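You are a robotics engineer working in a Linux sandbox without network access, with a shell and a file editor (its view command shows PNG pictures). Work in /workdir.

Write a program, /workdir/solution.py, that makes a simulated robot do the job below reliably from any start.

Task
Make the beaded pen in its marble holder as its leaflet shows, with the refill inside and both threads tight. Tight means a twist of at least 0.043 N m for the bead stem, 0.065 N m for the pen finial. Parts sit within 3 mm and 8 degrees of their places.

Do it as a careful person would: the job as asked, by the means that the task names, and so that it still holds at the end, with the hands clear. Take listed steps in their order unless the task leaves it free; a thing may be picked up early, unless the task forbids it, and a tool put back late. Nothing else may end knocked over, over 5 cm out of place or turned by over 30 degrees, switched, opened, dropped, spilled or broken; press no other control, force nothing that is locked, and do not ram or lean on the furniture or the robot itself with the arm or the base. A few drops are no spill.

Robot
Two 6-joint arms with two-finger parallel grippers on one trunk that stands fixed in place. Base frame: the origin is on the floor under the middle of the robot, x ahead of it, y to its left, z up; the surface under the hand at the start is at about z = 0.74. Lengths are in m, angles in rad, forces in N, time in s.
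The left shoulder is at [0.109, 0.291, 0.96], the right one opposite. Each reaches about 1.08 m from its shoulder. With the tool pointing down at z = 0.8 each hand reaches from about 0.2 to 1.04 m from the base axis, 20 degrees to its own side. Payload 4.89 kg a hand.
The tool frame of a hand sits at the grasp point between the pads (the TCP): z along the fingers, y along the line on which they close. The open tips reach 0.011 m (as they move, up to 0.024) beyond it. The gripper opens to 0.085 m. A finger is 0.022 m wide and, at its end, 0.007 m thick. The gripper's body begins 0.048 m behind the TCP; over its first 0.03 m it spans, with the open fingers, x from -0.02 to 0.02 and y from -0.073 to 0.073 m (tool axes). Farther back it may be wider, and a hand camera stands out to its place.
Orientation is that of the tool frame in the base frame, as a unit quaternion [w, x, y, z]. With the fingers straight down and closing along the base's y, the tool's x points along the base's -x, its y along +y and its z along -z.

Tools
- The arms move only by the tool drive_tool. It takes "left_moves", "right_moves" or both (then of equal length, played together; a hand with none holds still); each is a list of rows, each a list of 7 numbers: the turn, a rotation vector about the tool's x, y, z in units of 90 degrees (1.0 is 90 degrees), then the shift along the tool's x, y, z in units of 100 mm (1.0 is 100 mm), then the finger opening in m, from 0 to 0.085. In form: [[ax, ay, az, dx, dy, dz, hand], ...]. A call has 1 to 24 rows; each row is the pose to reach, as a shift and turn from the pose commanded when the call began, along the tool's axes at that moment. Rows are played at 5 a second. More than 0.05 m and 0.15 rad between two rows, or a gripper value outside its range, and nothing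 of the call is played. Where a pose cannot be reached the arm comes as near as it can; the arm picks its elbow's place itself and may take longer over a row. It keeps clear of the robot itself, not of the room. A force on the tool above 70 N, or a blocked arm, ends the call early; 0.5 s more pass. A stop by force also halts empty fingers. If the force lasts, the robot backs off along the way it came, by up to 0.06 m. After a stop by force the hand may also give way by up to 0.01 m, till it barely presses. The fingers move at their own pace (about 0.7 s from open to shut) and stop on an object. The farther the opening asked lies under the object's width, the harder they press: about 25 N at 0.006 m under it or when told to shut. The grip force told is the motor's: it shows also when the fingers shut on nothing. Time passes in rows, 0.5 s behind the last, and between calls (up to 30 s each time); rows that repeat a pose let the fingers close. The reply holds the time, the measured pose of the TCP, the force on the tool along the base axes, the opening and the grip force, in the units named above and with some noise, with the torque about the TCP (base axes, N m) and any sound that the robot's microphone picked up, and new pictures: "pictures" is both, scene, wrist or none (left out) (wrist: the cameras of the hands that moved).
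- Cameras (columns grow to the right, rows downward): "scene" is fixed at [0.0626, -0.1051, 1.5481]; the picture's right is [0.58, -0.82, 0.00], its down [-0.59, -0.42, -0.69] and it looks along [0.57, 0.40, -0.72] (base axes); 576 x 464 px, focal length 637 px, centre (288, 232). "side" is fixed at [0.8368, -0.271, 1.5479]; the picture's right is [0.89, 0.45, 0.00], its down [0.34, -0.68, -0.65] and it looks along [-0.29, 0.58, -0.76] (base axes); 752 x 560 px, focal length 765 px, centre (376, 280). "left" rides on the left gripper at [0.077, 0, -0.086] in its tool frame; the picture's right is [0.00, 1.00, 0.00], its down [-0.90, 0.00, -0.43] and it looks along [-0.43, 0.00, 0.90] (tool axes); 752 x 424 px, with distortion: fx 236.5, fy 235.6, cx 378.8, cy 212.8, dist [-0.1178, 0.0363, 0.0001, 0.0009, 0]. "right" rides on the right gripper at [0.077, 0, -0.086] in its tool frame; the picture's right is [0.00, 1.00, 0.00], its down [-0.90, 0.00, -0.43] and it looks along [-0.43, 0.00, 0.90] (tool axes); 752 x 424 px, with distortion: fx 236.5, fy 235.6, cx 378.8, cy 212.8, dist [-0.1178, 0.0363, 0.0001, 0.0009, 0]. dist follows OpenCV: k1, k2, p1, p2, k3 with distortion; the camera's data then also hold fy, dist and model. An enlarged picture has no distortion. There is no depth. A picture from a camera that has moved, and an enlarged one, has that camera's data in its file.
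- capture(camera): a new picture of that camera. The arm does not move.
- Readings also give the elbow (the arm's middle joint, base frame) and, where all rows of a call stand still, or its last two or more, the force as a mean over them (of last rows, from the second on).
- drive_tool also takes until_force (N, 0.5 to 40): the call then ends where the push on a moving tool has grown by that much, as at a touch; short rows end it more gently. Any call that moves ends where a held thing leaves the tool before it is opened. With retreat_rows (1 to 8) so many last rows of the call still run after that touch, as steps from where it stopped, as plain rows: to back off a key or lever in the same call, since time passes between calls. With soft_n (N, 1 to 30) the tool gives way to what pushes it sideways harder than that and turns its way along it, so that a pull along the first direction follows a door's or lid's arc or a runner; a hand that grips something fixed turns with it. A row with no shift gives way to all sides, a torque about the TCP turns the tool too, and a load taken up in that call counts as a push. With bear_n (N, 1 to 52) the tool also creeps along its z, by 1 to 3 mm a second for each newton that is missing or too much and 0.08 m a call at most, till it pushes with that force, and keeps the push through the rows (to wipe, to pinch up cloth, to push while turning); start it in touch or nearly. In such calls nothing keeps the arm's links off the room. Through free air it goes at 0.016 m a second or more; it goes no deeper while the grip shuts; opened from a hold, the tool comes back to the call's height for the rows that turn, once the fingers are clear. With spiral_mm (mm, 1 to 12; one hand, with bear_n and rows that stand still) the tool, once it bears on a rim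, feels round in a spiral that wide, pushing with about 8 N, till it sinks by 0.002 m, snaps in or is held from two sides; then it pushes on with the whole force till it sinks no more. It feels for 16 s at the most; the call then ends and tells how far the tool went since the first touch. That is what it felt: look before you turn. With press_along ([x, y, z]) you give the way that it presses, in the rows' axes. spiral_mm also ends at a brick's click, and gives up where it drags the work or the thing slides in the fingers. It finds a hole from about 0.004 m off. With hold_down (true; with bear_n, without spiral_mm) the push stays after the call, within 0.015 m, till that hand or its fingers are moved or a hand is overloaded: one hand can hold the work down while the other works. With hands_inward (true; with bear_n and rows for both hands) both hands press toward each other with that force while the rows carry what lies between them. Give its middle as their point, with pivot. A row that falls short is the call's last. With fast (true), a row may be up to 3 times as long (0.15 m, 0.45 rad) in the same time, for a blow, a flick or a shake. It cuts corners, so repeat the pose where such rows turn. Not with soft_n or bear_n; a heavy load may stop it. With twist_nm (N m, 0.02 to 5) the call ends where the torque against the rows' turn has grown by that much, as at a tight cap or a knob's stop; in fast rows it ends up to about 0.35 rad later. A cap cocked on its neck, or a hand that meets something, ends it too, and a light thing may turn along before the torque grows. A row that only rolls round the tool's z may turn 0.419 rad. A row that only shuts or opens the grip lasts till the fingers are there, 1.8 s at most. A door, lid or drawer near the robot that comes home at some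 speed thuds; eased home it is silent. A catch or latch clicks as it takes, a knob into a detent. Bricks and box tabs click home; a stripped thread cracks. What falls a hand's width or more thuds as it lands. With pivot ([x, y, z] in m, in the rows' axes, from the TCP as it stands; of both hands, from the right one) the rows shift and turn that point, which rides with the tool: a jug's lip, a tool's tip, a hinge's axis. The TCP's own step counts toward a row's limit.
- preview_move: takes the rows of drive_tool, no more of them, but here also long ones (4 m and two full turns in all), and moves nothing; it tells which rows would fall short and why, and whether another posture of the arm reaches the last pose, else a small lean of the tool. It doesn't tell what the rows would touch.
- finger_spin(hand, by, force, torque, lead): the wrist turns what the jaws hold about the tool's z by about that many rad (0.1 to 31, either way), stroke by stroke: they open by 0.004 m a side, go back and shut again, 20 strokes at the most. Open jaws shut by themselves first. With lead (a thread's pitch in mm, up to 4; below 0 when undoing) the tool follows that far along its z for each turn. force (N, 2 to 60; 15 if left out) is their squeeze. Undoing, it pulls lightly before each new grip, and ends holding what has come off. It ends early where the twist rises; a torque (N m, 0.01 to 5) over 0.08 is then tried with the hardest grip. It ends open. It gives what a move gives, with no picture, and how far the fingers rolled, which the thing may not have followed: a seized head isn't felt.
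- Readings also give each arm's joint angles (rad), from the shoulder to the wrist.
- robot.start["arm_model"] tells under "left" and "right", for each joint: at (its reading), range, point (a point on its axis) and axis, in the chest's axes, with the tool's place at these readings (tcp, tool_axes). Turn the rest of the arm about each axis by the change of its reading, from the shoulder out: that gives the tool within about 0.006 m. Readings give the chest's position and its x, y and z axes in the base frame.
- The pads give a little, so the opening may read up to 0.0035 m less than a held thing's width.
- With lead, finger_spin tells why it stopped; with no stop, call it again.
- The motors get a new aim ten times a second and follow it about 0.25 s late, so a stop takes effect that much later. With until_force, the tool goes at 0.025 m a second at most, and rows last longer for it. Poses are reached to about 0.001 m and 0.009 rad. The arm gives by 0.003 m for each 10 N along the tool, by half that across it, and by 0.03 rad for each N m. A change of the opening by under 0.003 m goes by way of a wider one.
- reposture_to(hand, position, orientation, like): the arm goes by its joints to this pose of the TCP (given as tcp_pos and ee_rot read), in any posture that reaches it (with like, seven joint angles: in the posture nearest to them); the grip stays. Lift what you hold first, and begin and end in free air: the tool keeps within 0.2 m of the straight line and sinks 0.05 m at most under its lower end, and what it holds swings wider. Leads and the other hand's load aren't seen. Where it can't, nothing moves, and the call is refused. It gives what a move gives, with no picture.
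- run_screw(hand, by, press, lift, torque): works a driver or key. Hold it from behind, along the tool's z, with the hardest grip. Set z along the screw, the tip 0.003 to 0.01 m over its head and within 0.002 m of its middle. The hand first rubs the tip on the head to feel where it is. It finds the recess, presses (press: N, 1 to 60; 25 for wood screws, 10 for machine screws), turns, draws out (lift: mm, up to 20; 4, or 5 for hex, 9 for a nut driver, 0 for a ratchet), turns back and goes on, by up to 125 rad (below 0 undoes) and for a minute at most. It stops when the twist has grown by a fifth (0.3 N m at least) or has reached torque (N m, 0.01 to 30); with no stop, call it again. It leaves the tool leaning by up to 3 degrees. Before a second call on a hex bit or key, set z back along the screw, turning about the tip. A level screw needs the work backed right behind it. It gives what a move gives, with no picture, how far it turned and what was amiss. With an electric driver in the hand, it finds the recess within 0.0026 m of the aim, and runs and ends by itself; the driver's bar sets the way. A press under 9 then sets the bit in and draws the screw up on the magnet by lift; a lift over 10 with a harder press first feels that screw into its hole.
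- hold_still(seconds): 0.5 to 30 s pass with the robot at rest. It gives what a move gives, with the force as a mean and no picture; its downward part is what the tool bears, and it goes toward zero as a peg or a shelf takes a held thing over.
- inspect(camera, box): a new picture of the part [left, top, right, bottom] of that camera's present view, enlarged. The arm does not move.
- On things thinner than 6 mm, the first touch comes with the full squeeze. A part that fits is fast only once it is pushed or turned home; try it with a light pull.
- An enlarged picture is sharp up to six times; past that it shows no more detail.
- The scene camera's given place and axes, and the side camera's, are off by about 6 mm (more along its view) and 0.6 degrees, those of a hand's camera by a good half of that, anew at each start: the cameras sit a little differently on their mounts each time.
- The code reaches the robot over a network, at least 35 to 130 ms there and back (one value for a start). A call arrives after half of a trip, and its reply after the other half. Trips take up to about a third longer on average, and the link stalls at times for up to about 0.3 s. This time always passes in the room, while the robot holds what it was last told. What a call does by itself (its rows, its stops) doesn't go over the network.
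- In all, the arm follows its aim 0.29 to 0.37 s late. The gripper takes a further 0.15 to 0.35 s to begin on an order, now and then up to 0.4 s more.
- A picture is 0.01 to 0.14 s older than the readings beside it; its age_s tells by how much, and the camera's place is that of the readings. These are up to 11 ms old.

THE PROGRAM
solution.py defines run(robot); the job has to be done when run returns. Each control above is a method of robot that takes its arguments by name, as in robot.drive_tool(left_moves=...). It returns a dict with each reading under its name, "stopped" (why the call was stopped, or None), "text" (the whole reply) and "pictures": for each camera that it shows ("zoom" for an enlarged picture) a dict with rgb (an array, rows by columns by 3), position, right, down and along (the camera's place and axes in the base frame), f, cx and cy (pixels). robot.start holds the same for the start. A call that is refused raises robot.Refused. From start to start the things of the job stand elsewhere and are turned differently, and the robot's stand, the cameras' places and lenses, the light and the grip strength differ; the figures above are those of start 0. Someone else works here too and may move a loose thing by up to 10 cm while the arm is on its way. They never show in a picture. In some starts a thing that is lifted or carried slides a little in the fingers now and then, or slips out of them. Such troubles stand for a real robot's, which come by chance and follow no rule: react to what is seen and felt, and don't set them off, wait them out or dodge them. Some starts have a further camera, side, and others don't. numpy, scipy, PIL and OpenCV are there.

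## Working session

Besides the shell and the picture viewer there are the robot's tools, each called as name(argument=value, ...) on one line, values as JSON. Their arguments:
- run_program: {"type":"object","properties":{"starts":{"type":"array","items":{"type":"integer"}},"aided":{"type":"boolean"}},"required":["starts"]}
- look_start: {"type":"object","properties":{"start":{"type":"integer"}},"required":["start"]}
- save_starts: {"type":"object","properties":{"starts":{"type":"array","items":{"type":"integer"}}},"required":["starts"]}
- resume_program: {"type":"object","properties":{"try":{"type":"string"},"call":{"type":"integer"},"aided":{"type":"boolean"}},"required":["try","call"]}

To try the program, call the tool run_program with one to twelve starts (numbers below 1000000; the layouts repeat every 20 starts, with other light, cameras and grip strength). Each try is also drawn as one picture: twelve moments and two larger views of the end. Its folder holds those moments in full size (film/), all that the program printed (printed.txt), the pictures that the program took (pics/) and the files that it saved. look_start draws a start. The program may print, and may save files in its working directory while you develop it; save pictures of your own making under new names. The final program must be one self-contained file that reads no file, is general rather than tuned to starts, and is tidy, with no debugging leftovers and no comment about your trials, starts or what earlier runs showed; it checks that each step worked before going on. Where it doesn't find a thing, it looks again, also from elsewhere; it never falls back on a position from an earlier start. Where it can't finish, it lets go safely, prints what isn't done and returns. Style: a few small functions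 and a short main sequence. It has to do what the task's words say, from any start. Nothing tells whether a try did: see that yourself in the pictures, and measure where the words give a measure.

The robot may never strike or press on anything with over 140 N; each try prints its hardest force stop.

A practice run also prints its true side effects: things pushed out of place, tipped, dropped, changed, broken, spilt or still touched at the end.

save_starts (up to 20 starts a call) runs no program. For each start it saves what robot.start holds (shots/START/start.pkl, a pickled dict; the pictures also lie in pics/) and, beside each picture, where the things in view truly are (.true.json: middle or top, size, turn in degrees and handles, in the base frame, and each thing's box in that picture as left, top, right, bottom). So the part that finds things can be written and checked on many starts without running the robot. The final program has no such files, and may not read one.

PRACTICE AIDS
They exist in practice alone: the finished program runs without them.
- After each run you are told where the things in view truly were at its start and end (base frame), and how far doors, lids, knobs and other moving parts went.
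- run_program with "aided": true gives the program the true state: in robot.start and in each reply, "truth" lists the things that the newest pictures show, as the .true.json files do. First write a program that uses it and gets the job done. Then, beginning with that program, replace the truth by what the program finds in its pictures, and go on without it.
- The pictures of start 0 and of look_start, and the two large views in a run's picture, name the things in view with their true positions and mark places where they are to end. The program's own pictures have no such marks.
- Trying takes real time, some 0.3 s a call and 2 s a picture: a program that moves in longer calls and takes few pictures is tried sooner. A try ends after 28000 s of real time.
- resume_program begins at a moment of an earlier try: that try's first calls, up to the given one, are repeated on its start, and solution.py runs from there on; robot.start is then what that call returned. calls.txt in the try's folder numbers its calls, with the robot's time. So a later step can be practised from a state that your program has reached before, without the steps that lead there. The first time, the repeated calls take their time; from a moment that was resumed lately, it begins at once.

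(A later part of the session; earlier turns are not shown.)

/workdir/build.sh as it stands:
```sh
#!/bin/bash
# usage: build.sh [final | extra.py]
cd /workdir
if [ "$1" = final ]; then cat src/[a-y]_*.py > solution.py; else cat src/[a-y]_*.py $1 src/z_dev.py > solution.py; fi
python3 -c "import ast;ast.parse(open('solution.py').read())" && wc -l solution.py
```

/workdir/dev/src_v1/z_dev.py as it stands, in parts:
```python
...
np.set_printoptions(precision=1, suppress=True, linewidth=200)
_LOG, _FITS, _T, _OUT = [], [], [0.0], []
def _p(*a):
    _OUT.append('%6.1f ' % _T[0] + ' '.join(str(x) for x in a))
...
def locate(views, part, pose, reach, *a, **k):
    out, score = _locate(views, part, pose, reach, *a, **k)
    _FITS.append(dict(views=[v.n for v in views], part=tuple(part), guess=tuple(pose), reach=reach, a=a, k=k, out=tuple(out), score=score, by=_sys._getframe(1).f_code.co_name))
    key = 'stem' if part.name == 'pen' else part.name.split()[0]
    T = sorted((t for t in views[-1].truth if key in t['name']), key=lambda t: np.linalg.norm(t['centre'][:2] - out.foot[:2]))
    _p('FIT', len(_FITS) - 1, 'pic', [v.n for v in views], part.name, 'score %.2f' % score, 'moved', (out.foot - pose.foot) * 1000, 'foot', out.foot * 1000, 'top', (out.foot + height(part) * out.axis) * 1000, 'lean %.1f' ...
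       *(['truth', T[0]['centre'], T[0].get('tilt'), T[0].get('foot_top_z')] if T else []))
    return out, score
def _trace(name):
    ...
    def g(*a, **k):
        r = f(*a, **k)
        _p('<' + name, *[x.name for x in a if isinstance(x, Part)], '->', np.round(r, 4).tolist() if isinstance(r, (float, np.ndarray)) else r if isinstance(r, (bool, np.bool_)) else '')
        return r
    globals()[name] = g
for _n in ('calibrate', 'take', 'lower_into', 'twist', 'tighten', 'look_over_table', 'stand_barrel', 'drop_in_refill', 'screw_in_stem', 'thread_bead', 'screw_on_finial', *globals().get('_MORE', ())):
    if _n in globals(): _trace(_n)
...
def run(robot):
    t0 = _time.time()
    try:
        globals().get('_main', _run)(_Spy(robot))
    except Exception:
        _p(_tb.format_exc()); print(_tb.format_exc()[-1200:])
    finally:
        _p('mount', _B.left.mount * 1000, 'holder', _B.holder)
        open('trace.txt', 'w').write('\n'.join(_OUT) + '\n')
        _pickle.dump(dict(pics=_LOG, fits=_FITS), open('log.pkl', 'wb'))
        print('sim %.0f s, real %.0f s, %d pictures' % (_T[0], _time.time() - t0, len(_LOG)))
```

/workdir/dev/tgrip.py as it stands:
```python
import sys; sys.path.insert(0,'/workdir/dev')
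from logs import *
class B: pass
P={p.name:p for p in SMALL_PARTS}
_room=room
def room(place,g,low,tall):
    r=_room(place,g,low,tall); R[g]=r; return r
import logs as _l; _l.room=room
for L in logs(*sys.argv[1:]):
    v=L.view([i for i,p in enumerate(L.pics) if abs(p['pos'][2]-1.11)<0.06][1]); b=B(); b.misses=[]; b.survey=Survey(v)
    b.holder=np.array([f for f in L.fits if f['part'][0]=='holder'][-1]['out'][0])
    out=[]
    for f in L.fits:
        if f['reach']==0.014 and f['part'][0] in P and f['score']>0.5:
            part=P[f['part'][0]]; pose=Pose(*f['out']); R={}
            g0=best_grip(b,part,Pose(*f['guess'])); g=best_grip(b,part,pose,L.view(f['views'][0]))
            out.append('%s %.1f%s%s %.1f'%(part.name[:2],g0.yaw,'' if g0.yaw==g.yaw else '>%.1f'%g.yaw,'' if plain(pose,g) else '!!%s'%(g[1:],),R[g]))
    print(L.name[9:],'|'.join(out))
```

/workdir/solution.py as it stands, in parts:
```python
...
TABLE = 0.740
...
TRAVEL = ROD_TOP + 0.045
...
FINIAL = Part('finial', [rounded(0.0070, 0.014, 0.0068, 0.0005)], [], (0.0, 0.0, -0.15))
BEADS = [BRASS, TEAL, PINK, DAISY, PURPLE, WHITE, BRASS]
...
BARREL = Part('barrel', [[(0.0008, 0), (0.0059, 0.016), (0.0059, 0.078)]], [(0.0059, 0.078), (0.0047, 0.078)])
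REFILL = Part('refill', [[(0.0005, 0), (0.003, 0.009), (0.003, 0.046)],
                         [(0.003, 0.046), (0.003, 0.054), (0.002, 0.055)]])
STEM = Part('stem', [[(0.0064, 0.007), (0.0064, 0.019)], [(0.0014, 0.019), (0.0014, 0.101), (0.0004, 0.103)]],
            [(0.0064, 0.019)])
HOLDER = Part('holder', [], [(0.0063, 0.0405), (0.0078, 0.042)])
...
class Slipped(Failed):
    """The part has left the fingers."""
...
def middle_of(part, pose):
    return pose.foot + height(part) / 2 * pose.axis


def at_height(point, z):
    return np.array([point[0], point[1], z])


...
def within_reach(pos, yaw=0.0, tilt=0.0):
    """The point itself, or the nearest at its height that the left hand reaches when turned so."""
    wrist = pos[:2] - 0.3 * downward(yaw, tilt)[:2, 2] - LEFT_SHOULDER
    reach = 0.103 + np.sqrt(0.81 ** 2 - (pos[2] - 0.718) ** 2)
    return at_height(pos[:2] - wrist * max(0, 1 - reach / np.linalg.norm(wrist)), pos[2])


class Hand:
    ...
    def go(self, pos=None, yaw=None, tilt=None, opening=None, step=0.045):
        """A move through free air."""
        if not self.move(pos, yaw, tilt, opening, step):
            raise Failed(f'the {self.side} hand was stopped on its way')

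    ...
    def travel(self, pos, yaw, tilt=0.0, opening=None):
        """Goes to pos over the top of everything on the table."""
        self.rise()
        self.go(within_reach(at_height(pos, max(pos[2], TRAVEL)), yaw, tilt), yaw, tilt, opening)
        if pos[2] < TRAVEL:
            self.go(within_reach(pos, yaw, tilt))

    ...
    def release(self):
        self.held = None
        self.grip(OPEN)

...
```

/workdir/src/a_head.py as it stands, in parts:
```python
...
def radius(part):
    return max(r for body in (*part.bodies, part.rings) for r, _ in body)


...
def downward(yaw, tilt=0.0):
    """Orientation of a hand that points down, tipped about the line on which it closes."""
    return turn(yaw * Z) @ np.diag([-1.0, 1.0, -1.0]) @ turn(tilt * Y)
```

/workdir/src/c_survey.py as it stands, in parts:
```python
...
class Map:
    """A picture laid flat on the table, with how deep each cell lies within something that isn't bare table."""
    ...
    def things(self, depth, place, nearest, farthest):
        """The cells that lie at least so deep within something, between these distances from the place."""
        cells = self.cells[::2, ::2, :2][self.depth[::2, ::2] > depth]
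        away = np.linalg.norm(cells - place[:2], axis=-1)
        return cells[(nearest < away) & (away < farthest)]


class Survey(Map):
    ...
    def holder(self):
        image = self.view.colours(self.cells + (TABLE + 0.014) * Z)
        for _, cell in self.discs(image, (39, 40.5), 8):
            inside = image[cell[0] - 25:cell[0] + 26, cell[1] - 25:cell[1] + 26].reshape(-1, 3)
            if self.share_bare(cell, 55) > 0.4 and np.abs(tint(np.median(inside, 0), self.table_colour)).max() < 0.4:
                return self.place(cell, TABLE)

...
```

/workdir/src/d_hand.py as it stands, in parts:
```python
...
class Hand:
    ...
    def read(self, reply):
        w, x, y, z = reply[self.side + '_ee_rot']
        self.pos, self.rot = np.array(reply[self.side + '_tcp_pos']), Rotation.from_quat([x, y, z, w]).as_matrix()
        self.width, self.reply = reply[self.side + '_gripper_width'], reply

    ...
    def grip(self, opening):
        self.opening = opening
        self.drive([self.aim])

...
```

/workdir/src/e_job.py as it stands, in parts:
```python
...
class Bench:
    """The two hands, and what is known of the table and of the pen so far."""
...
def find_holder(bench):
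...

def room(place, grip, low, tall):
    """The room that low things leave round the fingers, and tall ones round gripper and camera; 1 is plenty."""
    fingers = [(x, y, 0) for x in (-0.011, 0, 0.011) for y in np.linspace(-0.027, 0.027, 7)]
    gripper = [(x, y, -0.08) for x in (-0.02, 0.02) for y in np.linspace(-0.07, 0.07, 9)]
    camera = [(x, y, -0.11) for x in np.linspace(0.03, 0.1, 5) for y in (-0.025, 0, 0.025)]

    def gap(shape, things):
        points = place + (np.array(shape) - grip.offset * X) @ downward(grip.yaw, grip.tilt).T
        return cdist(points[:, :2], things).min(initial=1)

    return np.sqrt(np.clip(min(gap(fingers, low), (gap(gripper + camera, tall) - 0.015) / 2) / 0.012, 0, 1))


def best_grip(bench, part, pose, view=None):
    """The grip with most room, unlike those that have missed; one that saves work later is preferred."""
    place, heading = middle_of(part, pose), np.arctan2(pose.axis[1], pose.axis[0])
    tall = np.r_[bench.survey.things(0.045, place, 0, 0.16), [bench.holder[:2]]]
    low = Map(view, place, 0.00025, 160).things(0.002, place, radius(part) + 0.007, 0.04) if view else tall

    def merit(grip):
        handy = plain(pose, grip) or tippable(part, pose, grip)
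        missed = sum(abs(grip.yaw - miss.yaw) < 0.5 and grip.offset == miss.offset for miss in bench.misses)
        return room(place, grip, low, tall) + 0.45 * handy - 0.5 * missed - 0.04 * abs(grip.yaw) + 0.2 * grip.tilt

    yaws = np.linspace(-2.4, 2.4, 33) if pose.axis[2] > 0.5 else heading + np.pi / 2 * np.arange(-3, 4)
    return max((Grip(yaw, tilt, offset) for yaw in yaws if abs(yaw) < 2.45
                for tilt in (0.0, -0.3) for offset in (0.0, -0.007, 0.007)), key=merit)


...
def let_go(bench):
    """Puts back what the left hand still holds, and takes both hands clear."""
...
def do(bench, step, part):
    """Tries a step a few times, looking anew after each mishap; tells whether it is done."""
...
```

View /workdir/start0/pics/000_side.png

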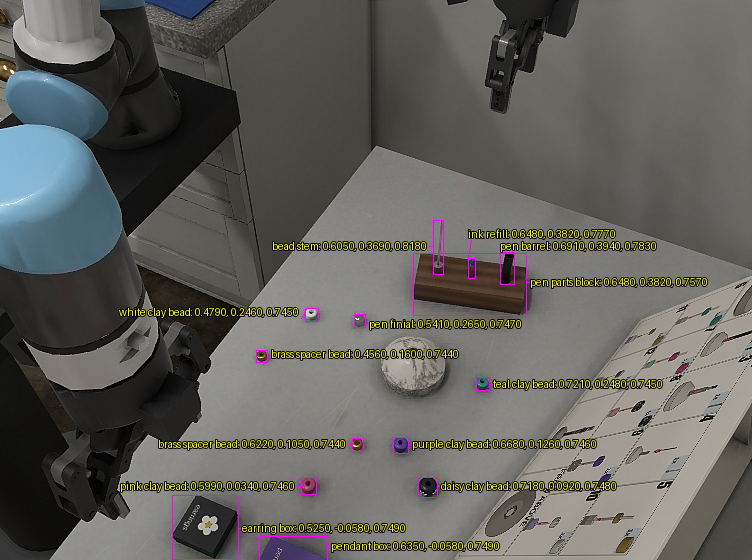

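```bash
cd /workdir; python3 - <<'EOF'
def sub(path, old, new):
    s=open(path).read(); assert s.count(old)==1, (path, old, s.count(old)); open(path,'w').write(s.replace(old,new))
e='src/e_job.py'
sub(e,'''def room(place, grip, low, tall):
    """The room that low things leave round the fingers, and tall ones round gripper and camera; 1 is plenty."""''','''def room(place, grip, low, pen):
    """The room that low things leave round the fingers, and the pen round gripper and camera; 1 is plenty."""''')
sub(e,"    return np.sqrt(np.clip(min(gap(fingers, low), (gap(gripper + camera, tall) - 0.015) / 2) / 0.012, 0, 1))\n",
"    return np.sqrt(np.clip([gap(fingers, low) / 0.012, (gap(gripper + camera, pen) - 0.022) / 0.024], 0, 1).prod())\n")
sub(e,'''    tall = np.r_[bench.survey.things(0.045, place, 0, 0.16), [bench.holder[:2]]]
    low = Map(view, place, 0.00025, 160).things(0.002, place, radius(part) + 0.007, 0.04) if view else tall
''','''    pen = bench.holder[None, :2]
    low = Map(view, place, 0.00025, 160).things(0.002, place, radius(part) + 0.007, 0.04) if view else pen
''')
sub(e,"room(place, grip, low, tall) +","room(place, grip, low, pen) +")
EOF
time python3 dev/tgrip.py 015_start4 016 017
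```

```text
4 br 0.0>0.6 1.0|te 0.0 1.0|pi 0.1 1.0|da 0.0 1.0|pu 0.0 1.0|wh 0.0 1.0|br 0.1 1.0|fi 0.0 1.0
10 br 0.0 1.0|te 0.0 1.0|pi 0.0 1.0|da -1.9>-0.1 0.3|pu 0.0 1.0|wh 0.0 1.0|br -0.4 1.0|fi 1.0>0.9 1.0|fi 0.0 1.0
11 br 0.0 1.0|te 0.0 1.0|pi 0.0 1.0|da 0.0 1.0|pu 0.0 1.0|wh 0.0 1.0|br -0.3 1.0|fi 0.0 1.0
2 br 0.0 1.0|te 0.0 1.0|pi 0.0 1.0|da 0.0 1.0|pu 0.0 1.0|wh 0.0 1.0|wh 0.0 1.0|wh 1.9 1.0|br 0.0 1.0|fi 0.0 1.0
5 br 0.0 1.0|te 0.0 1.0|pi 0.0 1.0|da 0.0 1.0|pu 0.0 1.0|wh 0.0>-0.9 1.0|br 0.0 1.0|fi 0.0 1.0
6 br 0.0 1.0|te 0.0 1.0|pi 0.0>-0.8 0.7|da 0.0>1.5 0.7|pu 0.6 1.0|wh 0.0>-1.5 0.9|wh 0.0>-1.5 0.9|br 0.0 1.0|fi 0.0 1.0
7 br 0.0 1.0|te 0.0 1.0|pi 0.0 1.0|da 0.0 1.0|pu 0.0>0.6 1.0|wh 0.0>-0.1 1.0|br 0.0 1.0|fi 0.0 1.0
8 br 0.0 1.0|te 0.0 1.0|pi 0.0 1.0|da 1.4>1.5 1.0|pu 0.0 1.0|wh 0.0 1.0|br 0.0 1.0|fi 0.0>0.1 1.0
9 br 0.3 1.0|te 1.8 1.0|pi 0.0 1.0|da 0.0 1.0|pu -0.6 1.0|wh 0.0 1.0|br 0.3>-1.2 1.0|fi 0.0 1.0
12 br 0.0 1.0|te 0.0>-2.2 0.4|pi 0.0 1.0|da 0.0>-0.4 1.0|pu 0.0 1.0|wh 0.0 1.0|br 0.5>-1.3 1.0|fi 0.0 1.0
13 br 0.0 1.0|te 0.0 1.0|pi 0.6 1.0|da 0.0 1.0|pu 0.0 1.0|wh 0.0 1.0|br 2.4!!(-0.3, -0.007) 0.7|fi 0.0 1.0
14 br 0.3>-1.6 1.0|te 0.0 1.0|pi -0.6 1.0|da 0.0 1.0|pu -0.9>-0.8 0.7|wh 0.0 1.0|wh 0.0 1.0|wh 0.0 1.0|wh 0.0 1.0|wh 0.0 1.0|wh 0.0 1.0|wh 0.0 1.0
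15 br 0.0>-0.9 1.0|br 0.0 1.0|te 0.0 1.0|pi -2.4 1.0|da 0.0>0.8 1.0|pu 0.0 1.0|wh 0.0 1.0|br 0.1 1.0|fi 0.0 1.0
16 br 0.0>0.8 1.0|te 0.0 1.0|pi 0.0 1.0|da 0.0>0.8 1.0|pu 0.0 1.0|wh 0.0 1.0|wh 1.2>1.0 1.0|wh 1.2 1.0|wh 0.0 1.0|wh 1.0>1.5 0.7|wh 1.2 1.0|wh 0.0 1.0|wh 1.0>1.2 1.0|wh 0.0 1.0|wh 1.2>1.0 1.0
17 br 0.0 1.0|te 0.0 1.0|pi -2.4 1.0|da 0.0 1.0|pu 0.0 1.0|wh 0.0 1.0|br 0.0 1.0|fi 0.0 1.0
18 br -0.1>-0.3 1.0|te 0.0 1.0|pi 0.0 1.0|da 0.0 1.0|pu 0.0 1.0|wh 0.0 1.0|br 0.0 1.0|fi 0.0 1.0
19 br 0.0>-1.5 1.0|te 0.0 1.0|pi 0.0 1.0|da 0.6>1.0 1.0|pu -1.6 1.0|wh 0.0 1.0|br -0.9 1.0|fi 0.0 1.0
20 br 0.0 1.0|te -2.2 1.0|pi 0.0 1.0|da 0.0 1.0|pu -0.4>-0.3 1.0|wh 0.0 1.0|br 0.0 1.0|fi 0.0 1.0
21 br 0.0 1.0|te 0.0 1.0|pi 0.0 1.0|da 0.0 1.0|pu 0.0 1.0|pu 0.0 1.0|wh -0.6>-2.4 1.0|wh 0.0 1.0|wh 0.6>-1.1 1.0|wh 0.0 1.0|wh 0.0 1.0|wh 0.0 1.0|wh 0.6 1.0|wh 0.0 1.0
22 br 0.0 1.0|br 0.0 1.0|te 0.0 1.0|pi 0.0 1.0|da 0.0 1.0|pu 0.0 1.0|wh 0.0!!(0.0, -0.007) 0.8|wh 0.3>1.9 1.0
23 br 0.0 1.0|te 0.0 1.0|pi 0.0 1.0|da 0.0 1.0|pu 0.0 1.0|wh 0.0 1.0|br 0.0 1.0|fi 0.0 1.0
real	2m20.584s
user	2m13.404s
sys	0m5.928s
```

```bash
cd /workdir; python3 - <<'EOF'
e='src/e_job.py'
s=open(e).read()
i=s.index('def room('); j=s.index('def best_grip(')
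s=s[:i]+'''def room(place, grip, low, pen):
    """The room that low things leave round the fingers, and the pen round gripper and camera; 1 is plenty."""
    def gap(things, x, z, half_sides):
        middle = place + downward(grip.yaw, grip.tilt) @ [x - grip.offset, 0, z]
        outside = np.abs((things - middle[:2]) @ downward(grip.yaw)[:2, :2]) - half_sides
        return np.linalg.norm(outside.clip(0), axis=1).min(initial=1)

    fingers = gap(low, 0, 0, (0.011, 0.023))
    body = min(gap(pen, 0, -0.08, (0.02, 0.073)), gap(pen, 0.032, -0.11, (0.068, 0.028)))
    return np.sqrt(np.clip([fingers / 0.012, (body - 0.01) / 0.02], 0, 1).prod())


'''+s[j:]
open(e,'w').write(s)
EOF
time python3 dev/tgrip.py 015_start4 016 017 | sed 's/|[a-z][a-z] 0.0 1.0//g'
```

```text
4 br 0.0>0.6 1.0|pi 0.0>0.1 1.0
10 br 0.0 1.0|da -0.3>1.4 0.6|br -0.3 1.0|fi 1.0>0.9 1.0
11 br 0.0 1.0|br -0.1 1.0
2 br 0.0 1.0|wh 0.1>0.3 1.0
5 br 0.0 1.0|wh 0.0>-0.9 1.0
6 br 0.0 1.0|pi 0.0>1.2 0.6|da 0.0>1.2 0.7|pu 0.5 1.0|wh 0.0>-1.5 0.9|wh 0.0>-1.5 0.9
7 br 0.0 1.0|pu 0.0>-0.1 1.0|wh 0.0>-0.1 1.0
8 br 0.0 1.0|da 1.5 1.0
9 br 0.1 1.0|te 0.1 1.0|pu -0.3 1.0|br 0.0>0.1 1.0
12 br 0.0 1.0|te 0.0>-2.2 0.4|br -0.1>0.6 1.0
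13 br 0.0 1.0|br -0.9>2.4!!(0.0, -0.007) 0.8
14 br 0.0>-1.8 1.0|pi -0.4 1.0|pu -0.6>-1.9 0.6
15 br 0.0 1.0|pi -0.8 1.0|da 0.0>0.8 1.0
16 br 0.0>0.6 1.0|da 0.0>0.8 1.0|wh 0.9>1.0 1.0|wh 0.9>1.2 1.0|wh 1.0>0.8 0.9|wh -0.6>1.2 1.0|wh 0.8>1.2 1.0|wh 0.9>1.0 1.0
17 br 0.0 1.0|pi -0.8 1.0
18 br 0.0>-0.3 1.0
19 br 0.0>-1.5 1.0|da 0.3>-1.1 1.0|br -0.8>-0.9 1.0
20 br 0.0 1.0|te -0.6 1.0
21 br 0.0 1.0|wh -0.4>0.8 1.0|wh 0.5 1.0|wh 0.5 1.0
22 br 0.0 1.0|wh 0.0!!(0.0, -0.007) 0.8|wh 0.3 1.0
23 br 0.0 1.0
real	2m18.293s
user	2m18.130s
sys	0m5.589s
```

```bash
cd /workdir; python3 - <<'EOF'
def sub(path, old, new):
    s=open(path).read(); assert s.count(old)==1, (path, old, s.count(old)); open(path,'w').write(s.replace(old,new))
e='src/e_job.py'
sub(e,"        return room(place, grip, low, pen) + 0.45 * handy - 0.5 * missed - 0.04 * abs(grip.yaw) + 0.2 * grip.tilt\n",
"        liking = (3 if handy else 1) * (1 - 0.04 * abs(grip.yaw) + 0.2 * grip.tilt) / 5 ** missed\n        return liking * (room(place, grip, low, pen) + 0.05)\n")
z='src/z_dev.py'
sub(z,"('calibrate', 'take', 'lower_into', 'twist', 'tighten', 'look_over_table', 'stand_barrel', 'drop_in_refill', 'screw_in_stem', 'thread_bead', 'screw_on_finial',","('take', 'lower_into', 'twist', 'tighten', 'look_over_table', 'do', 'best_grip', 'set_aside', 'let_go',")
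sub(z,"r if isinstance(r, (bool, np.bool_)) else '')","r if isinstance(r, (bool, np.bool_)) else np.round(r, 3).tolist() if isinstance(r, Grip) else '')")
sub(z,"""    key = 'stem' if""","""    if _sys._getframe(1).f_code.co_name == '<genexpr>' and part.name != 'holder':
        _LY.append((score, out)); _FITS.pop()
        if len(_LY) == 24:
            s, o = max(_LY, key=lambda x: x[0]); _LY.clear()
            _p('LYING score %.2f' % s, 'middle', middle_of(part, o) * 1000, 'heading %.2f' % np.arctan2(o.axis[1], o.axis[0]))
        return out, score
    key = 'stem' if""")
sub(z,"_LOG, _FITS, _T, _OUT = [], [], [0.0], []","_LOG, _FITS, _T, _OUT, _LY = [], [], [0.0], [], []\n_print = print\ndef print(*a):\n    _p('PRINT', *a)\n    if not globals().get('_QUIET'): _print(*a)")
sub(z,"print(_tb.format_exc()[-1200:])","_print(_tb.format_exc()[-1200:])")
sub(z,"        print('sim %.0f s","        _print('sim %.0f s")
EOF
cat > dev/x3.py <<'EOF'


# deliberate drops
_QUIET = True
_DROP = []
_fetch_from_table = fetch_from_table
def fetch_from_table(bench, part):
    _fetch_from_table(bench, part)
    if _DROP:
        _DROP.pop(); hand = bench.left; mode = _RNG.random()
        if mode < 0.75:
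            hand.go(within_reach(at_height(hand.aim[0], TABLE + 0.026 + 0.035 + 0.16 * _RNG.random() ** 2), hand.yaw))
        else:
            u = _RNG.random()
            hand.travel(at_height(u * hand.aim[0] + (1 - u) * bench.holder, TRAVEL), hand.yaw)
        _p('DROP', part.name, hand.pos * 1000)
        hand.release()
        raise Slipped('dropped on purpose')
def _main(robot):
    global _RNG
    _RNG = np.random.default_rng(int(1e4 * sum(robot.start['left_tcp_pos'])))
    bench = Bench(robot); res = []
    for step, part in [(get_ready, HOLDER), (stand_barrel, BARREL), (drop_in_refill, REFILL), (screw_in_stem, STEM)]:
        if not do(bench, step, part): return _print('failed', part.name)
    for step, part in [*((thread_bead, p) for p in BEADS), (screw_on_finial, FINIAL)]:
        _DROP[:] = [1] * (2 if part is FINIAL else int(_RNG.random() < 0.6)); n = len(_DROP); t = _T[0]
        if n:
            try:
                fetch_from_table(bench, part)
            except Failed as e:
                let_go(bench); find_holder(bench)
        for attempt in range(2 + (part is FINIAL)):
            try:
                if attempt: find_holder(bench)
                step(bench, part); ok = True; break
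            except Failed as e:
                print(part.name, e); let_go(bench); ok = False
                if 'not found on' in str(e): break
        res.append('%s%s %s %.0fs' % (part.name[:3], '*' * n, 'ok' if ok else 'FAIL', _T[0] - t))
    _print(' | '.join(res))
EOF
./build.sh dev/x3.py; python3 -m pyflakes solution.py 2>/dev/null | head
```

```text
1147 solution.py
```

run_program(starts=[2,5,9,13,14,16], aided=true)

```text
start 2: the program ran to its end; ended at 802 s after 465 calls; force stops 0; side effects: none; picture: runs/019_start2/film.png
truly, at the start (base frame, m): pen barrel middle [0.798, 0.332, 0.783], turned -93.0 degrees; ink refill middle [0.754, 0.334, 0.777], turned -93.0 degrees; brass spacer bead middle [0.764, 0.188, 0.744], turned -82.0 degrees; teal clay bead middle [0.898, 0.096, 0.745], turned -131.0 degrees; pink clay bead middle [0.728, 0.059, 0.746], turned 1.0 degrees; daisy clay bead middle [0.655, 0.188, 0.748], turned 96.0 degrees; purple clay bead middle [0.887, 0.478, 0.746], turned -36.0 degrees; white clay bead middle [0.917, 0.186, 0.745], turned -151.0 degrees; brass spacer bead middle [0.821, 0.041, 0.744], turned 47.0 degrees; bead stem middle [0.709, 0.337, 0.818], turned -93.0 degrees; pen finial middle [0.767, 0.253, 0.747], turned 148.0 degrees; earring box middle [0.725, -0.058, 0.749], turned -86.0 degrees; pink mailer left inner wall middle [0.743, -0.143, 0.741], turned to -0.0 degrees (shut 90.0, open 0.0); pink mailer left front ear middle [0.665, -0.215, 0.741], turned to -0.0 degrees (shut 90.0, open 0.0); pink mailer left wall top middle [0.743, -0.174, 0.741], turned to -0.0 degrees (shut 90.0, open 0.0); pink mailer left outer wall middle [0.743, -0.205, 0.741], turned to -0.0 degrees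 (shut 90.0, open 0.0)
truly, at the end (base frame, m): pen barrel middle [0.835, 0.23, 0.785], turned -90.0 degrees; ink refill middle [0.836, 0.23, 0.786], turned -89.0 degrees; brass spacer bead middle [0.836, 0.231, 0.84], turned 105.0 degrees; teal clay bead middle [0.836, 0.231, 0.849], turned 136.0 degrees; pink clay bead middle [0.836, 0.231, 0.86], turned -84.0 degrees; daisy clay bead middle [0.837, 0.231, 0.874], turned 6.0 degrees; purple clay bead middle [0.837, 0.231, 0.888], turned -169.0 degrees; white clay bead middle [0.837, 0.231, 0.899], turned 120.0 degrees; brass spacer bead middle [0.837, 0.231, 0.908], turned -53.0 degrees; bead stem middle [0.837, 0.231, 0.869], turned 15.0 degrees; pen finial middle [0.838, 0.231, 0.92], turned -111.0 degrees; marble pen holder middle [0.835, 0.23, 0.761], turned -90.0 degrees; pen parts block middle [0.754, 0.335, 0.757], turned -93.0 degrees; pink mailer left front ear middle [0.665, -0.215, 0.741], turned to -0.0 degrees (shut 90.0, open 0.0); pink mailer front wall middle [0.663, -0.315, 0.741], turned to 0.0 degrees (shut 90.0, open 0.0); pink mailer left outer wall middle [0.743, -0.205, 0.741], turned to -0.0 degrees (shut 90.0, open 0.0)
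truly, parts that move: pink mailer left inner wall turns from 90 (shut) to 0 (open) degrees: -0 at the start, -0 to -0 on the way, -0 at the end; pink mailer left front ear turns from 90 (shut) to 0 (open) degrees: -0 at the start, -0 to -0 on the way, -0 at the end; pink mailer left wall top turns from 90 (shut) to 0 (open) degrees: -0 at the start, -0 to -0 on the way, -0 at the end; pink mailer left outer wall turns from 90 (shut) to 0 (open) degrees: -0 at the start, -0 to -0 on the way, -0 at the end; pink mailer front wall turns from 90 (shut) to 0 (open) degrees: 0 at the start, 0 to 0 on the way, 0 at the end
bra* ok 60s | tea ok 32s | pin* ok 59s | dai* ok 57s | pur* ok 60s | whi ok 40s | bra* ok 84s | fin** ok 212s
sim 802 s, real 1681 s, 107 pictures

start 5: the program ran to its end; ended at 733 s after 438 calls; force stops 0; side effects: none; picture: runs/019_start5/film.png
truly, at the start (base frame, m): pen barrel middle [0.775, 0.421, 0.783], turned -72.0 degrees; ink refill middle [0.732, 0.407, 0.777], turned -72.0 degrees; brass spacer bead middle [0.644, 0.19, 0.744], turned -160.0 degrees; teal clay bead middle [0.542, 0.215, 0.745], turned -164.0 degrees; pink clay bead middle [0.549, 0.051, 0.746], turned -114.0 degrees; daisy clay bead middle [0.599, 0.139, 0.748], turned 156.0 degrees; purple clay bead middle [0.56, 0.413, 0.746], turned -135.0 degrees; white clay bead middle [0.806, 0.147, 0.745], turned -177.0 degrees; brass spacer bead middle [0.53, 0.152, 0.744], turned 172.0 degrees; bead stem middle [0.689, 0.393, 0.818], turned -72.0 degrees; pen finial middle [0.812, 0.109, 0.747], turned -26.0 degrees; earring box middle [0.625, -0.008, 0.749], turned -86.0 degrees; pink mailer left front ear middle [0.565, -0.164, 0.741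], turned to -0.0 degrees (shut 90.0, open 0.0); pink mailer left inner wall middle [0.643, -0.093, 0.741], turned to -0.0 degrees (shut 90.0, open 0.0); pink mailer left wall top middle [0.643, -0.124, 0.741], turned to -0.0 degrees (shut 90.0, open 0.0); pink mailer left outer wall middle [0.643, -0.155, 0.741], turned to -0.0 degrees (shut 90.0, open 0.0)
truly, at the end (base frame, m): pen barrel middle [0.736, 0.279, 0.785], turned -78.0 degrees; ink refill middle [0.736, 0.279, 0.786], turned -83.0 degrees; brass spacer bead middle [0.738, 0.278, 0.908], turned 107.0 degrees; teal clay bead middle [0.737, 0.279, 0.849], turned 95.0 degrees; pink clay bead middle [0.737, 0.278, 0.86], turned 152.0 degrees; daisy clay bead middle [0.737, 0.278, 0.874], turned 62.0 degrees; purple clay bead middle [0.737, 0.278, 0.888], turned 131.0 degrees; white clay bead middle [0.738, 0.278, 0.899], turned -112.0 degrees; brass spacer bead middle [0.737, 0.279, 0.84], turned 57.0 degrees; bead stem middle [0.737, 0.279, 0.869], turned 58.0 degrees; pen finial middle [0.738, 0.278, 0.92], turned 110.0 degrees; marble pen holder middle [0.736, 0.28, 0.761], turned -90.0 degrees; pen parts block middle [0.732, 0.407, 0.757], turned -71.0 degrees; pink mailer front wall middle [0.563, -0.265, 0.741], turned to 0.0 degrees (shut 90.0, open 0.0); pink mailer left front ear middle [0.565, -0.164, 0.741], turned to -0.0 degrees (shut 90.0, open 0.0); pink mailer middle [0.643, -0.265, 0.741], turned -90.0 degrees
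truly, parts that move: pink mailer left front ear turns from 90 (shut) to 0 (open) degrees: -0 at the start, -0 to -0 on the way, -0 at the end; pink mailer left inner wall turns from 90 (shut) to 0 (open) degrees: -0 at the start, -0 to -0 on the way, -0 at the end; pink mailer left wall top turns from 90 (shut) to 0 (open) degrees: -0 at the start, -0 to -0 on the way, -0 at the end; pink mailer left outer wall turns from 90 (shut) to 0 (open) degrees: -0 at the start, -0 to -0 on the way, -0 at the end; pink mailer front wall turns from 90 (shut) to 0 (open) degrees: 0 at the start, 0 to 0 on the way, 0 at the end
bra* ok 60s | tea ok 32s | pin* ok 61s | dai* ok 56s | pur* ok 57s | whi ok 32s | bra ok 27s | fin** ok 216s
sim 733 s, real 1661 s, 97 pictures

start 9: the program ran to its end; ended at 983 s after 514 calls; force stops 0; side effects: none; picture: runs/019_start9/film.png
truly, at the start (base frame, m): pen barrel middle [0.752, 0.398, 0.783], turned -111.0 degrees; ink refill middle [0.71, 0.414, 0.777], turned -111.0 degrees; brass spacer bead middle [0.693, 0.141, 0.744], turned -55.0 degrees; teal clay bead middle [0.807, 0.174, 0.745], turned -156.0 degrees; pink clay bead middle [0.545, 0.215, 0.746], turned -72.0 degrees; daisy clay bead middle [0.537, 0.082, 0.748], turned -153.0 degrees; purple clay bead middle [0.704, 0.31, 0.746], turned -162.0 degrees; white clay bead middle [0.568, 0.297, 0.745], turned 34.0 degrees; brass spacer bead middle [0.774, 0.326, 0.744], turned -145.0 degrees; bead stem middle [0.668, 0.43, 0.818], turned -111.0 degrees; pen finial middle [0.643, 0.206, 0.747], turned 111.0 degrees; earring box middle [0.625, -0.058, 0.749], turned -86.0 degrees; pink mailer left inner wall middle [0.643, -0.143, 0.741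], turned to -0.0 degrees (shut 90.0, open 0.0); pink mailer left wall top middle [0.643, -0.174, 0.741], turned to -0.0 degrees (shut 90.0, open 0.0); pink mailer left front ear middle [0.565, -0.214, 0.741], turned to -0.0 degrees (shut 90.0, open 0.0); pendant box middle [0.735, -0.058, 0.749], turned -86.0 degrees
truly, at the end (base frame, m): pen barrel middle [0.736, 0.229, 0.785], turned -119.0 degrees; ink refill middle [0.735, 0.23, 0.786], turned -105.0 degrees; brass spacer bead middle [0.736, 0.229, 0.84], turned -132.0 degrees; teal clay bead middle [0.774, 0.2, 0.745], turned 171.0 degrees; pink clay bead middle [0.736, 0.229, 0.85], turned -167.0 degrees; daisy clay bead middle [0.736, 0.229, 0.864], turned 148.0 degrees; purple clay bead middle [0.736, 0.229, 0.878], turned -63.0 degrees; white clay bead middle [0.736, 0.229, 0.889], turned -48.0 degrees; brass spacer bead middle [0.736, 0.229, 0.898], turned 61.0 degrees; bead stem middle [0.736, 0.229, 0.869], turned 10.0 degrees; pen finial middle [0.736, 0.229, 0.92], turned -156.0 degrees; marble pen holder middle [0.735, 0.23, 0.761], turned -90.0 degrees; pink mailer left front ear middle [0.565, -0.214, 0.741], turned to -0.0 degrees (shut 90.0, open 0.0); pink mailer left outer wall middle [0.643, -0.205, 0.741], turned to -0.0 degrees (shut 90.0, open 0.0); pink mailer left wall top middle [0.643, -0.174, 0.741], turned to -0.0 degrees (shut 90.0, open 0.0); pink mailer front wall middle [0.563, -0.315, 0.741], turned to 0.0 degrees (shut 90.0, open 0.0)
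truly, parts that move: pink mailer left inner wall turns from 90 (shut) to 0 (open) degrees: -0 at the start, -0 to -0 on the way, -0 at the end; pink mailer left wall top turns from 90 (shut) to 0 (open) degrees: -0 at the start, -0 to -0 on the way, -0 at the end; pink mailer left front ear turns from 90 (shut) to 0 (open) degrees: -0 at the start, -0 to -0 on the way, -0 at the end; pink mailer left outer wall turns from 90 (shut) to 0 (open) degrees: -0 at the start, -0 to -0 on the way, -0 at the end; pink mailer front wall turns from 90 (shut) to 0 (open) degrees: 0 at the start, 0 to 0 on the way, 0 at the end
bra ok 30s | tea* FAIL 282s | pin* ok 60s | dai ok 32s | pur* ok 58s | whi ok 31s | bra* ok 59s | fin** ok 232s
sim 983 s, real 1733 s, 129 pictures

start 13: the program ran to its end; ended at 761 s after 445 calls; force stops 0; side effects: none; picture: runs/019_start13/film.png
truly, at the start (base frame, m): pen barrel middle [0.784, 0.431, 0.783], turned -60.0 degrees; ink refill middle [0.745, 0.408, 0.777], turned -60.0 degrees; brass spacer bead middle [0.621, 0.303, 0.744], turned 156.0 degrees; teal clay bead middle [0.619, 0.241, 0.745], turned -60.0 degrees; pink clay bead middle [0.726, 0.124, 0.746], turned 34.0 degrees; daisy clay bead middle [0.586, 0.079, 0.748], turned -122.0 degrees; purple clay bead middle [0.703, 0.042, 0.746], turned -70.0 degrees; white clay bead middle [0.534, 0.02, 0.745], turned 57.0 degrees; brass spacer bead middle [0.803, 0.229, 0.744], turned 34.0 degrees; bead stem middle [0.706, 0.386, 0.818], turned -60.0 degrees; pen finial middle [0.66, 0.204, 0.747], turned 21.0 degrees; earring box middle [0.625, -0.058, 0.749], turned -86.0 degrees; pink mailer left inner wall middle [0.643, -0.143, 0.741],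 turned to -0.0 degrees (shut 90.0, open 0.0); pink mailer left front ear middle [0.565, -0.214, 0.741], turned to -0.0 degrees (shut 90.0, open 0.0); pink mailer left wall top middle [0.643, -0.174, 0.741], turned to -0.0 degrees (shut 90.0, open 0.0); pink mailer left outer wall middle [0.643, -0.205, 0.741], turned to -0.0 degrees (shut 90.0, open 0.0)
truly, at the end (base frame, m): pen barrel middle [0.736, 0.228, 0.785], turned -57.0 degrees; ink refill middle [0.736, 0.229, 0.786], turned -57.0 degrees; brass spacer bead middle [0.736, 0.228, 0.84], turned 41.0 degrees; teal clay bead middle [0.736, 0.228, 0.849], turned -139.0 degrees; pink clay bead middle [0.736, 0.228, 0.86], turned -42.0 degrees; daisy clay bead middle [0.736, 0.228, 0.874], turned 149.0 degrees; purple clay bead middle [0.736, 0.227, 0.888], turned -157.0 degrees; white clay bead middle [0.736, 0.227, 0.899], turned -32.0 degrees; brass spacer bead middle [0.736, 0.227, 0.908], turned -132.0 degrees; bead stem middle [0.736, 0.228, 0.869], turned 66.0 degrees; pen finial middle [0.736, 0.228, 0.92], turned 138.0 degrees; marble pen holder middle [0.736, 0.229, 0.761], turned -90.0 degrees; pink mailer left front ear middle [0.565, -0.214, 0.741], turned to -0.0 degrees (shut 90.0, open 0.0); pink mailer left outer wall middle [0.643, -0.205, 0.741], turned to -0.0 degrees (shut 90.0, open 0.0); pink mailer front wall middle [0.563, -0.315, 0.741], turned to 0.0 degrees (shut 90.0, open 0.0); pink mailer left wall top middle [0.643, -0.174, 0.741], turned to -0.0 degrees (shut 90.0, open 0.0)
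truly, parts that move: pink mailer left inner wall turns from 90 (shut) to 0 (open) degrees: -0 at the start, -0 to -0 on the way, -0 at the end; pink mailer left front ear turns from 90 (shut) to 0 (open) degrees: -0 at the start, -0 to -0 on the way, -0 at the end; pink mailer left wall top turns from 90 (shut) to 0 (open) degrees: -0 at the start, -0 to -0 on the way, -0 at the end; pink mailer left outer wall turns from 90 (shut) to 0 (open) degrees: -0 at the start, -0 to -0 on the way, -0 at the end; pink mailer front wall turns from 90 (shut) to 0 (open) degrees: 0 at the start, 0 to 0 on the way, 0 at the end
bra* ok 60s | tea ok 32s | pin* ok 58s | dai ok 32s | pur ok 32s | whi ok 32s | bra* ok 122s | fin** ok 200s
sim 761 s, real 1661 s, 101 pictures

start 14: the program ran to its end; ended at 1014 s after 538 calls; force stops 0; side effects: none; picture: runs/019_start14/film.png
truly, at the start (base frame, m): pen barrel middle [0.658, 0.454, 0.783], turned -86.0 degrees; ink refill middle [0.613, 0.451, 0.777], turned -86.0 degrees; brass spacer bead middle [0.728, 0.379, 0.744], turned 152.0 degrees; teal clay bead middle [0.519, 0.146, 0.745], turned -85.0 degrees; pink clay bead middle [0.799, 0.292, 0.746], turned -155.0 degrees; daisy clay bead middle [0.614, 0.247, 0.748], turned -124.0 degrees; purple clay bead middle [0.671, 0.359, 0.746], turned 96.0 degrees; white clay bead middle [0.736, 0.411, 0.745], turned 174.0 degrees; brass spacer bead middle [0.567, 0.24, 0.744], turned -62.0 degrees; bead stem middle [0.568, 0.447, 0.818], turned -86.0 degrees; pen finial middle [0.502, 0.097, 0.747], turned 65.0 degrees; pen parts block middle [0.613, 0.451, 0.757], turned -86.0 degrees; earring box middle [0.575, -0.008, 0.749], turned -86.0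 degrees; pink mailer left inner wall middle [0.593, -0.093, 0.741], turned to -0.0 degrees (shut 90.0, open 0.0); pink mailer left wall top middle [0.593, -0.124, 0.741], turned to -0.0 degrees (shut 90.0, open 0.0); pink mailer left front ear middle [0.515, -0.164, 0.741], turned to -0.0 degrees (shut 90.0, open 0.0)
truly, at the end (base frame, m): pen barrel middle [0.685, 0.279, 0.785], turned -93.0 degrees; ink refill middle [0.686, 0.279, 0.786], turned -93.0 degrees; brass spacer bead middle [0.702, 0.325, 0.744], turned -145.0 degrees; teal clay bead middle [0.686, 0.279, 0.849], turned 159.0 degrees; pink clay bead middle [0.686, 0.279, 0.86], turned -66.0 degrees; daisy clay bead middle [0.686, 0.279, 0.874], turned -155.0 degrees; purple clay bead middle [0.861, -0.13, 0.746], turned 80.0 degrees; white clay bead middle [0.844, 0.295, 0.745], turned -15.0 degrees; brass spacer bead middle [0.686, 0.279, 0.84], turned -125.0 degrees; bead stem middle [0.686, 0.279, 0.869], turned 59.0 degrees; pen finial middle [0.67, 0.346, 0.747], turned 79.0 degrees; marble pen holder middle [0.685, 0.279, 0.761], turned -90.0 degrees; pen parts block middle [0.613, 0.45, 0.757], turned -86.0 degrees; pink mailer middle [0.593, -0.265, 0.741], turned -90.0 degrees; pink mailer front wall middle [0.513, -0.265, 0.741], turned to 0.0 degrees (shut 90.0, open 0.0); pink mailer left front ear middle [0.515, -0.164, 0.741], turned to -0.0 degrees (shut 90.0, open 0.0)
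truly, parts that move: pink mailer left inner wall turns from 90 (shut) to 0 (open) degrees: -0 at the start, -0 to -0 on the way, -0 at the end; pink mailer left wall top turns from 90 (shut) to 0 (open) degrees: -0 at the start, -0 to -0 on the way, -0 at the end; pink mailer left front ear turns from 90 (shut) to 0 (open) degrees: -0 at the start, -0 to -0 on the way, -0 at the end; pink mailer front wall turns from 90 (shut) to 0 (open) degrees: 0 at the start, 0 to 0 on the way, 0 at the end; pink mailer left outer wall turns from 90 (shut) to 0 (open) degrees: -0 at the start, -0 to -0 on the way, -0 at the end
bra* ok 63s | tea* ok 58s | pin* ok 57s | dai ok 30s | pur* ok 55s | whi ok 27s | bra FAIL 249s | fin** FAIL 277s
sim 1014 s, real 2007 s, 151 pictures

start 16: the program ran to its end; ended at 906 s after 471 calls; force stops 0; side effects: pn daisy on the floor; picture: runs/019_start16/film.png
truly, at the start (base frame, m): pen barrel middle [0.668, 0.403, 0.783], turned -62.0 degrees; ink refill middle [0.629, 0.381, 0.777], turned -62.0 degrees; brass spacer bead middle [0.616, 0.033, 0.744], turned 149.0 degrees; teal clay bead middle [0.664, 0.142, 0.745], turned -142.0 degrees; pink clay bead middle [0.571, 0.153, 0.746], turned -87.0 degrees; daisy clay bead middle [0.566, 0.295, 0.748], turned -83.0 degrees; purple clay bead middle [0.777, 0.099, 0.746], turned -165.0 degrees; white clay bead middle [0.809, 0.152, 0.745], turned 72.0 degrees; brass spacer bead middle [0.561, 0.108, 0.744], turned 115.0 degrees; bead stem middle [0.589, 0.36, 0.818], turned -62.0 degrees; pen finial middle [0.738, 0.153, 0.747], turned 14.0 degrees; pen parts block middle [0.629, 0.381, 0.757], turned -62.0 degrees; earring box middle [0.625, -0.058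, 0.749], turned -86.0 degrees; pink mailer left inner wall middle [0.643, -0.143, 0.741], turned to -0.0 degrees (shut 90.0, open 0.0); pink mailer left wall top middle [0.643, -0.174, 0.741], turned to -0.0 degrees (shut 90.0, open 0.0); pink mailer left front ear middle [0.565, -0.214, 0.741], turned to -0.0 degrees (shut 90.0, open 0.0)
truly, at the end (base frame, m): pen barrel middle [0.736, 0.23, 0.785], turned -48.0 degrees; ink refill middle [0.736, 0.23, 0.786], turned -51.0 degrees; brass spacer bead middle [0.737, 0.231, 0.84], turned 45.0 degrees; teal clay bead middle [0.737, 0.231, 0.849], turned 52.0 degrees; pink clay bead middle [0.736, 0.231, 0.86], turned -176.0 degrees; daisy clay bead middle [-0.225, 0.471, 0.008], turned 51.0 degrees; purple clay bead middle [0.737, 0.232, 0.872], turned 106.0 degrees; white clay bead middle [0.736, 0.232, 0.883], turned -12.0 degrees; brass spacer bead middle [0.737, 0.232, 0.892], turned 37.0 degrees; bead stem middle [0.736, 0.232, 0.869], turned 64.0 degrees; pen finial middle [0.737, 0.232, 0.92], turned 96.0 degrees; marble pen holder middle [0.735, 0.23, 0.761], turned -90.0 degrees; pink mailer left front ear middle [0.565, -0.214, 0.741], turned to -0.0 degrees (shut 90.0, open 0.0); pink mailer left outer wall middle [0.643, -0.205, 0.741], turned to -0.0 degrees (shut 90.0, open 0.0); pink mailer left wall top middle [0.643, -0.174, 0.741], turned to -0.0 degrees (shut 90.0, open 0.0); pink mailer front wall middle [0.563, -0.315, 0.741], turned to 0.0 degrees (shut 90.0, open 0.0)
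truly, parts that move: pink mailer left inner wall turns from 90 (shut) to 0 (open) degrees: -0 at the start, -0 to -0 on the way, -0 at the end; pink mailer left wall top turns from 90 (shut) to 0 (open) degrees: -0 at the start, -0 to -0 on the way, -0 at the end; pink mailer left front ear turns from 90 (shut) to 0 (open) degrees: -0 at the start, -0 to -0 on the way, -0 at the end; pink mailer left outer wall turns from 90 (shut) to 0 (open) degrees: -0 at the start, -0 to -0 on the way, -0 at the end; pink mailer front wall turns from 90 (shut) to 0 (open) degrees: 0 at the start, 0 to 0 on the way, 0 at the end
bra ok 32s | tea* ok 89s | pin ok 32s | dai* FAIL 242s | pur ok 35s | whi ok 33s | bra ok 32s | fin** ok 211s
sim 906 s, real 1809 s, 125 pictures
```

```bash
cd /workdir; awk '/DROP purple/{f=1} f' runs/019_start14/trace.txt | grep -v '^ *[0-9.]* *#' | cut -c1-200 | head -60
```

```text
 422.0 DROP purple bead [670.9 358.3 956.2]
 424.9 <let_go -> 
 426.6 <look_over_table -> 
 431.1 FIT 61 pic [64] holder score 0.63 moved [0.6 0.5 0. ] foot [685.1 279.9 740. ] top [685.1 279.9 782. ] lean 0.0 truth [0.685, 0.28, 0.761] 0 [0.74, 0.782]
 431.1 <best_grip purple bead -> [-0.6, 0.0, 0.0]
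 433.0 FIT 62 pic [65] purple bead score 0.89 moved [ 0.3 -0.2  0. ] foot [669.8 359.2 740. ] top [669.8 359.2 752. ] lean 0.0 truth [0.67, 0.359, 0.746] 0 [0.74, 0.752]
 433.0 <best_grip purple bead -> [-0.75, 0.0, 0.0]
 442.1 FIT 63 pic [66] purple bead score 0.88 moved [-0.1 -0.   0. ] foot [669.7 359.2 740. ] top [669.7 359.2 752. ] lean 0.0 truth [0.67, 0.359, 0.746] 0 [0.74, 0.752]
 446.5 <take purple bead -> True
 450.9 FIT 64 pic [67, 68] pen score 0.75 moved [-0.2 -0.6  0. ] foot [684.9 279.2 740. ] top [686.  279.8 920. ] lean 0.4 truth [0.686, 0.28, 0.869] 0 [0.817, 0.92]
 450.9 FIT 65 pic [69] purple bead score 0.82 moved [0.3 0.2 0. ] foot [685.3 279.5 938.8] top [685.3 279.5 950.8] lean 0.2 truth [0.685, 0.279, 0.945] 0 [0.939, 0.951]
 457.1 <lower_into -> 0.0363
 460.2 FIT 66 pic [70] purple bead score 0.84 moved [-1.9 -1.6  0. ] foot [683.2 278.3 740. ] top [686.1 279.3 894. ] lean 1.1 truth [0.686, 0.279, 0.888] 0 [0.882, 0.894]
 460.2 <best_grip white bead -> [0.0, 0.0, 0.0]
 462.3 FIT 67 pic [71] white bead score 0.91 moved [-0.  -0.3  0. ] foot [735.5 411.1 740. ] top [735.5 411.1 750. ] lean 0.0 truth [0.736, 0.411, 0.745] 0 [0.74, 0.75]
 462.3 <best_grip white bead -> [0.0, 0.0, 0.0]
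 470.4 FIT 68 pic [72] white bead score 0.82 moved [0.1 0.  0. ] foot [735.7 411.1 740. ] top [735.7 411.1 750. ] lean 0.0 truth [0.736, 0.411, 0.745] 0 [0.74, 0.75]
 474.9 <take white bead -> True
 479.6 FIT 69 pic [73, 74] pen score 0.82 moved [-0.7 -2.4  0. ] foot [684.4 277.5 740. ] top [686.4 280.  920. ] lean 1.0 truth [0.686, 0.28, 0.869] 0 [0.817, 0.92]
 479.6 FIT 70 pic [75] white bead score 0.79 moved [ 0. -0.  0.] foot [684.7 279.2 939.2] top [684.7 278.9 949.2] lean 1.6 truth [0.685, 0.279, 0.944] 0 [0.939, 0.949]
 484.4 <lower_into -> 0.0254
 487.6 FIT 71 pic [76] white bead score 0.69 moved [-1.6  2.   0. ] foot [683.5 281.9 740. ] top [686.7 280.1 904. ] lean 1.3 truth [0.687, 0.28, 0.899] 1 [0.894, 0.904]
 490.8 <look_over_table -> 
 490.8 <best_grip brass bead -> [-1.05, -0.3, -0.007]
 496.6 FIT 72 pic [78] brass bead score 0.94 moved [0.2 0.5 0. ] foot [702.4 324.7 740. ] top [702.4 324.7 748. ] lean 0.0 truth [0.702, 0.325, 0.744] 0 [0.74, 0.748]
 496.6 <best_grip brass bead -> [0.0, 0.0, 0.0]
 504.1 <take brass bead -> False
 507.0 <look_over_table -> 
 507.0 <best_grip brass bead -> [-1.95, 0.0, 0.0]
 514.3 FIT 73 pic [80] brass bead score 0.94 moved [ 1.1 -0.2  0. ] foot [702.4 324.8 740. ] top [702.4 324.8 748. ] lean 0.0 truth [0.702, 0.325, 0.744] 0 [0.74, 0.748]
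 514.3 <best_grip brass bead -> [-0.6, 0.0, 0.0]
 525.4 <take brass bead -> False
 525.4 <best_grip brass bead -> [0.6, 0.0, 0.0]
 529.9 FIT 74 pic [81] brass bead score 0.54 moved [-4. -5.  0.] foot [501.3  98.  740. ] top [501.3  98.  748. ] lean 0.0 truth [0.686, 0.277, 0.84] 2 [0.836, 0.845]
 529.9 LYING score 0.59 middle [500.9 100.3 746.4] heading 2.09
 529.9 <best_grip brass bead -> [0.6, 0.0, 0.0]
 535.4 FIT 75 pic [82] brass bead score 0.31 moved [13.9  4.   0. ] foot [548.2 475.  740. ] top [548.2 475.  748. ] lean 0.0 truth [0.702, 0.325, 0.744] 0 [0.74, 0.748]
 535.4 LYING score 0.52 middle [543.9 471.8 746.4] heading 2.09
 535.4 <best_grip brass bead -> [0.6, 0.0, 0.0]
 539.4 FIT 76 pic [83] brass bead score 0.31 moved [13.4 -2.2  0. ] foot [551.7 423.8 740. ] top [551.7 423.8 748. ] lean 0.0 truth [0.702, 0.325, 0.744] 0 [0.74, 0.748]
 539.4 LYING score 0.57 middle [547.7 421.4 746.4] heading -1.57
 545.0 <look_over_table -> 
 545.0 <best_grip brass bead -> [-1.95, 0.0, 0.0]
 553.4 FIT 77 pic [85] brass bead score 0.94 moved [-2.3 -1.4  0. ] foot [702.5 324.7 740. ] top [702.5 324.7 748. ] lean 0.0 truth [0.702, 0.325, 0.744] 0 [0.74, 0.748]
 553.4 <best_grip brass bead -> [0.6, 0.0, 0.0]
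 566.7 FIT 78 pic [86] brass bead score 0.70 moved [-0.2 -0.1  0. ] foot [702.3 324.6 740. ] top [702.3 324.6 748. ] lean 0.0 truth [0.702, 0.325, 0.744] 0 [0.74, 0.748]
 568.1 <take brass bead -> False
 568.1 <best_grip brass bead -> [-1.2, 0.0, 0.0]
 573.4 FIT 79 pic [87] brass bead score 0.56 moved [-1.6 -2.9  0. ] foot [501.2  97.3 740. ] top [501.2  97.3 748. ] lean 0.0 truth [0.686, 0.277, 0.84] 2 [0.836, 0.845]
 573.4 LYING score 0.64 middle [502.2 102.1 746.4] heading 1.83
 573.4 <best_grip brass bead -> [-1.2, 0.0, 0.0]
 579.0 FIT 80 pic [88] brass bead score 0.44 moved [  1.6 -12.3   0. ] foot [545.4 471.8 740. ] top [545.4 471.8 748. ] lean 0.0 truth [0.702, 0.325, 0.744] 0 [0.74, 0.748]
 579.0 LYING score 0.65 middle [545.1 471.4 746.4] heading 1.57
 579.0 <best_grip brass bead -> [-1.2, 0.0, 0.0]
 584.0 FIT 81 pic [89] brass bead score 0.39 moved [ -4.2 -14.4   0. ] foot [679.6 481.7 740. ] top [679.6 481.7 748. ] lean 0.0 truth [0.702, 0.325, 0.744] 0 [0.74, 0.748]
 584.0 LYING score 0.61 middle [686.7 483.8 746.4] heading -2.88
 590.6 <look_over_table -> 
 590.6 <best_grip brass bead -> [-1.2, 0.0, 0.0]
 596.7 FIT 82 pic [91] brass bead score 0.55 moved [-1.6 -8.7  0. ] foot [501.5  96.9 740. ] top [501.5  96.9 748. ] lean 0.0 truth [0.686, 0.277, 0.84] 2 [0.836, 0.845]
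 596.7 LYING score 0.62 middle [502.5 102.1 746.4] heading 1.83
```

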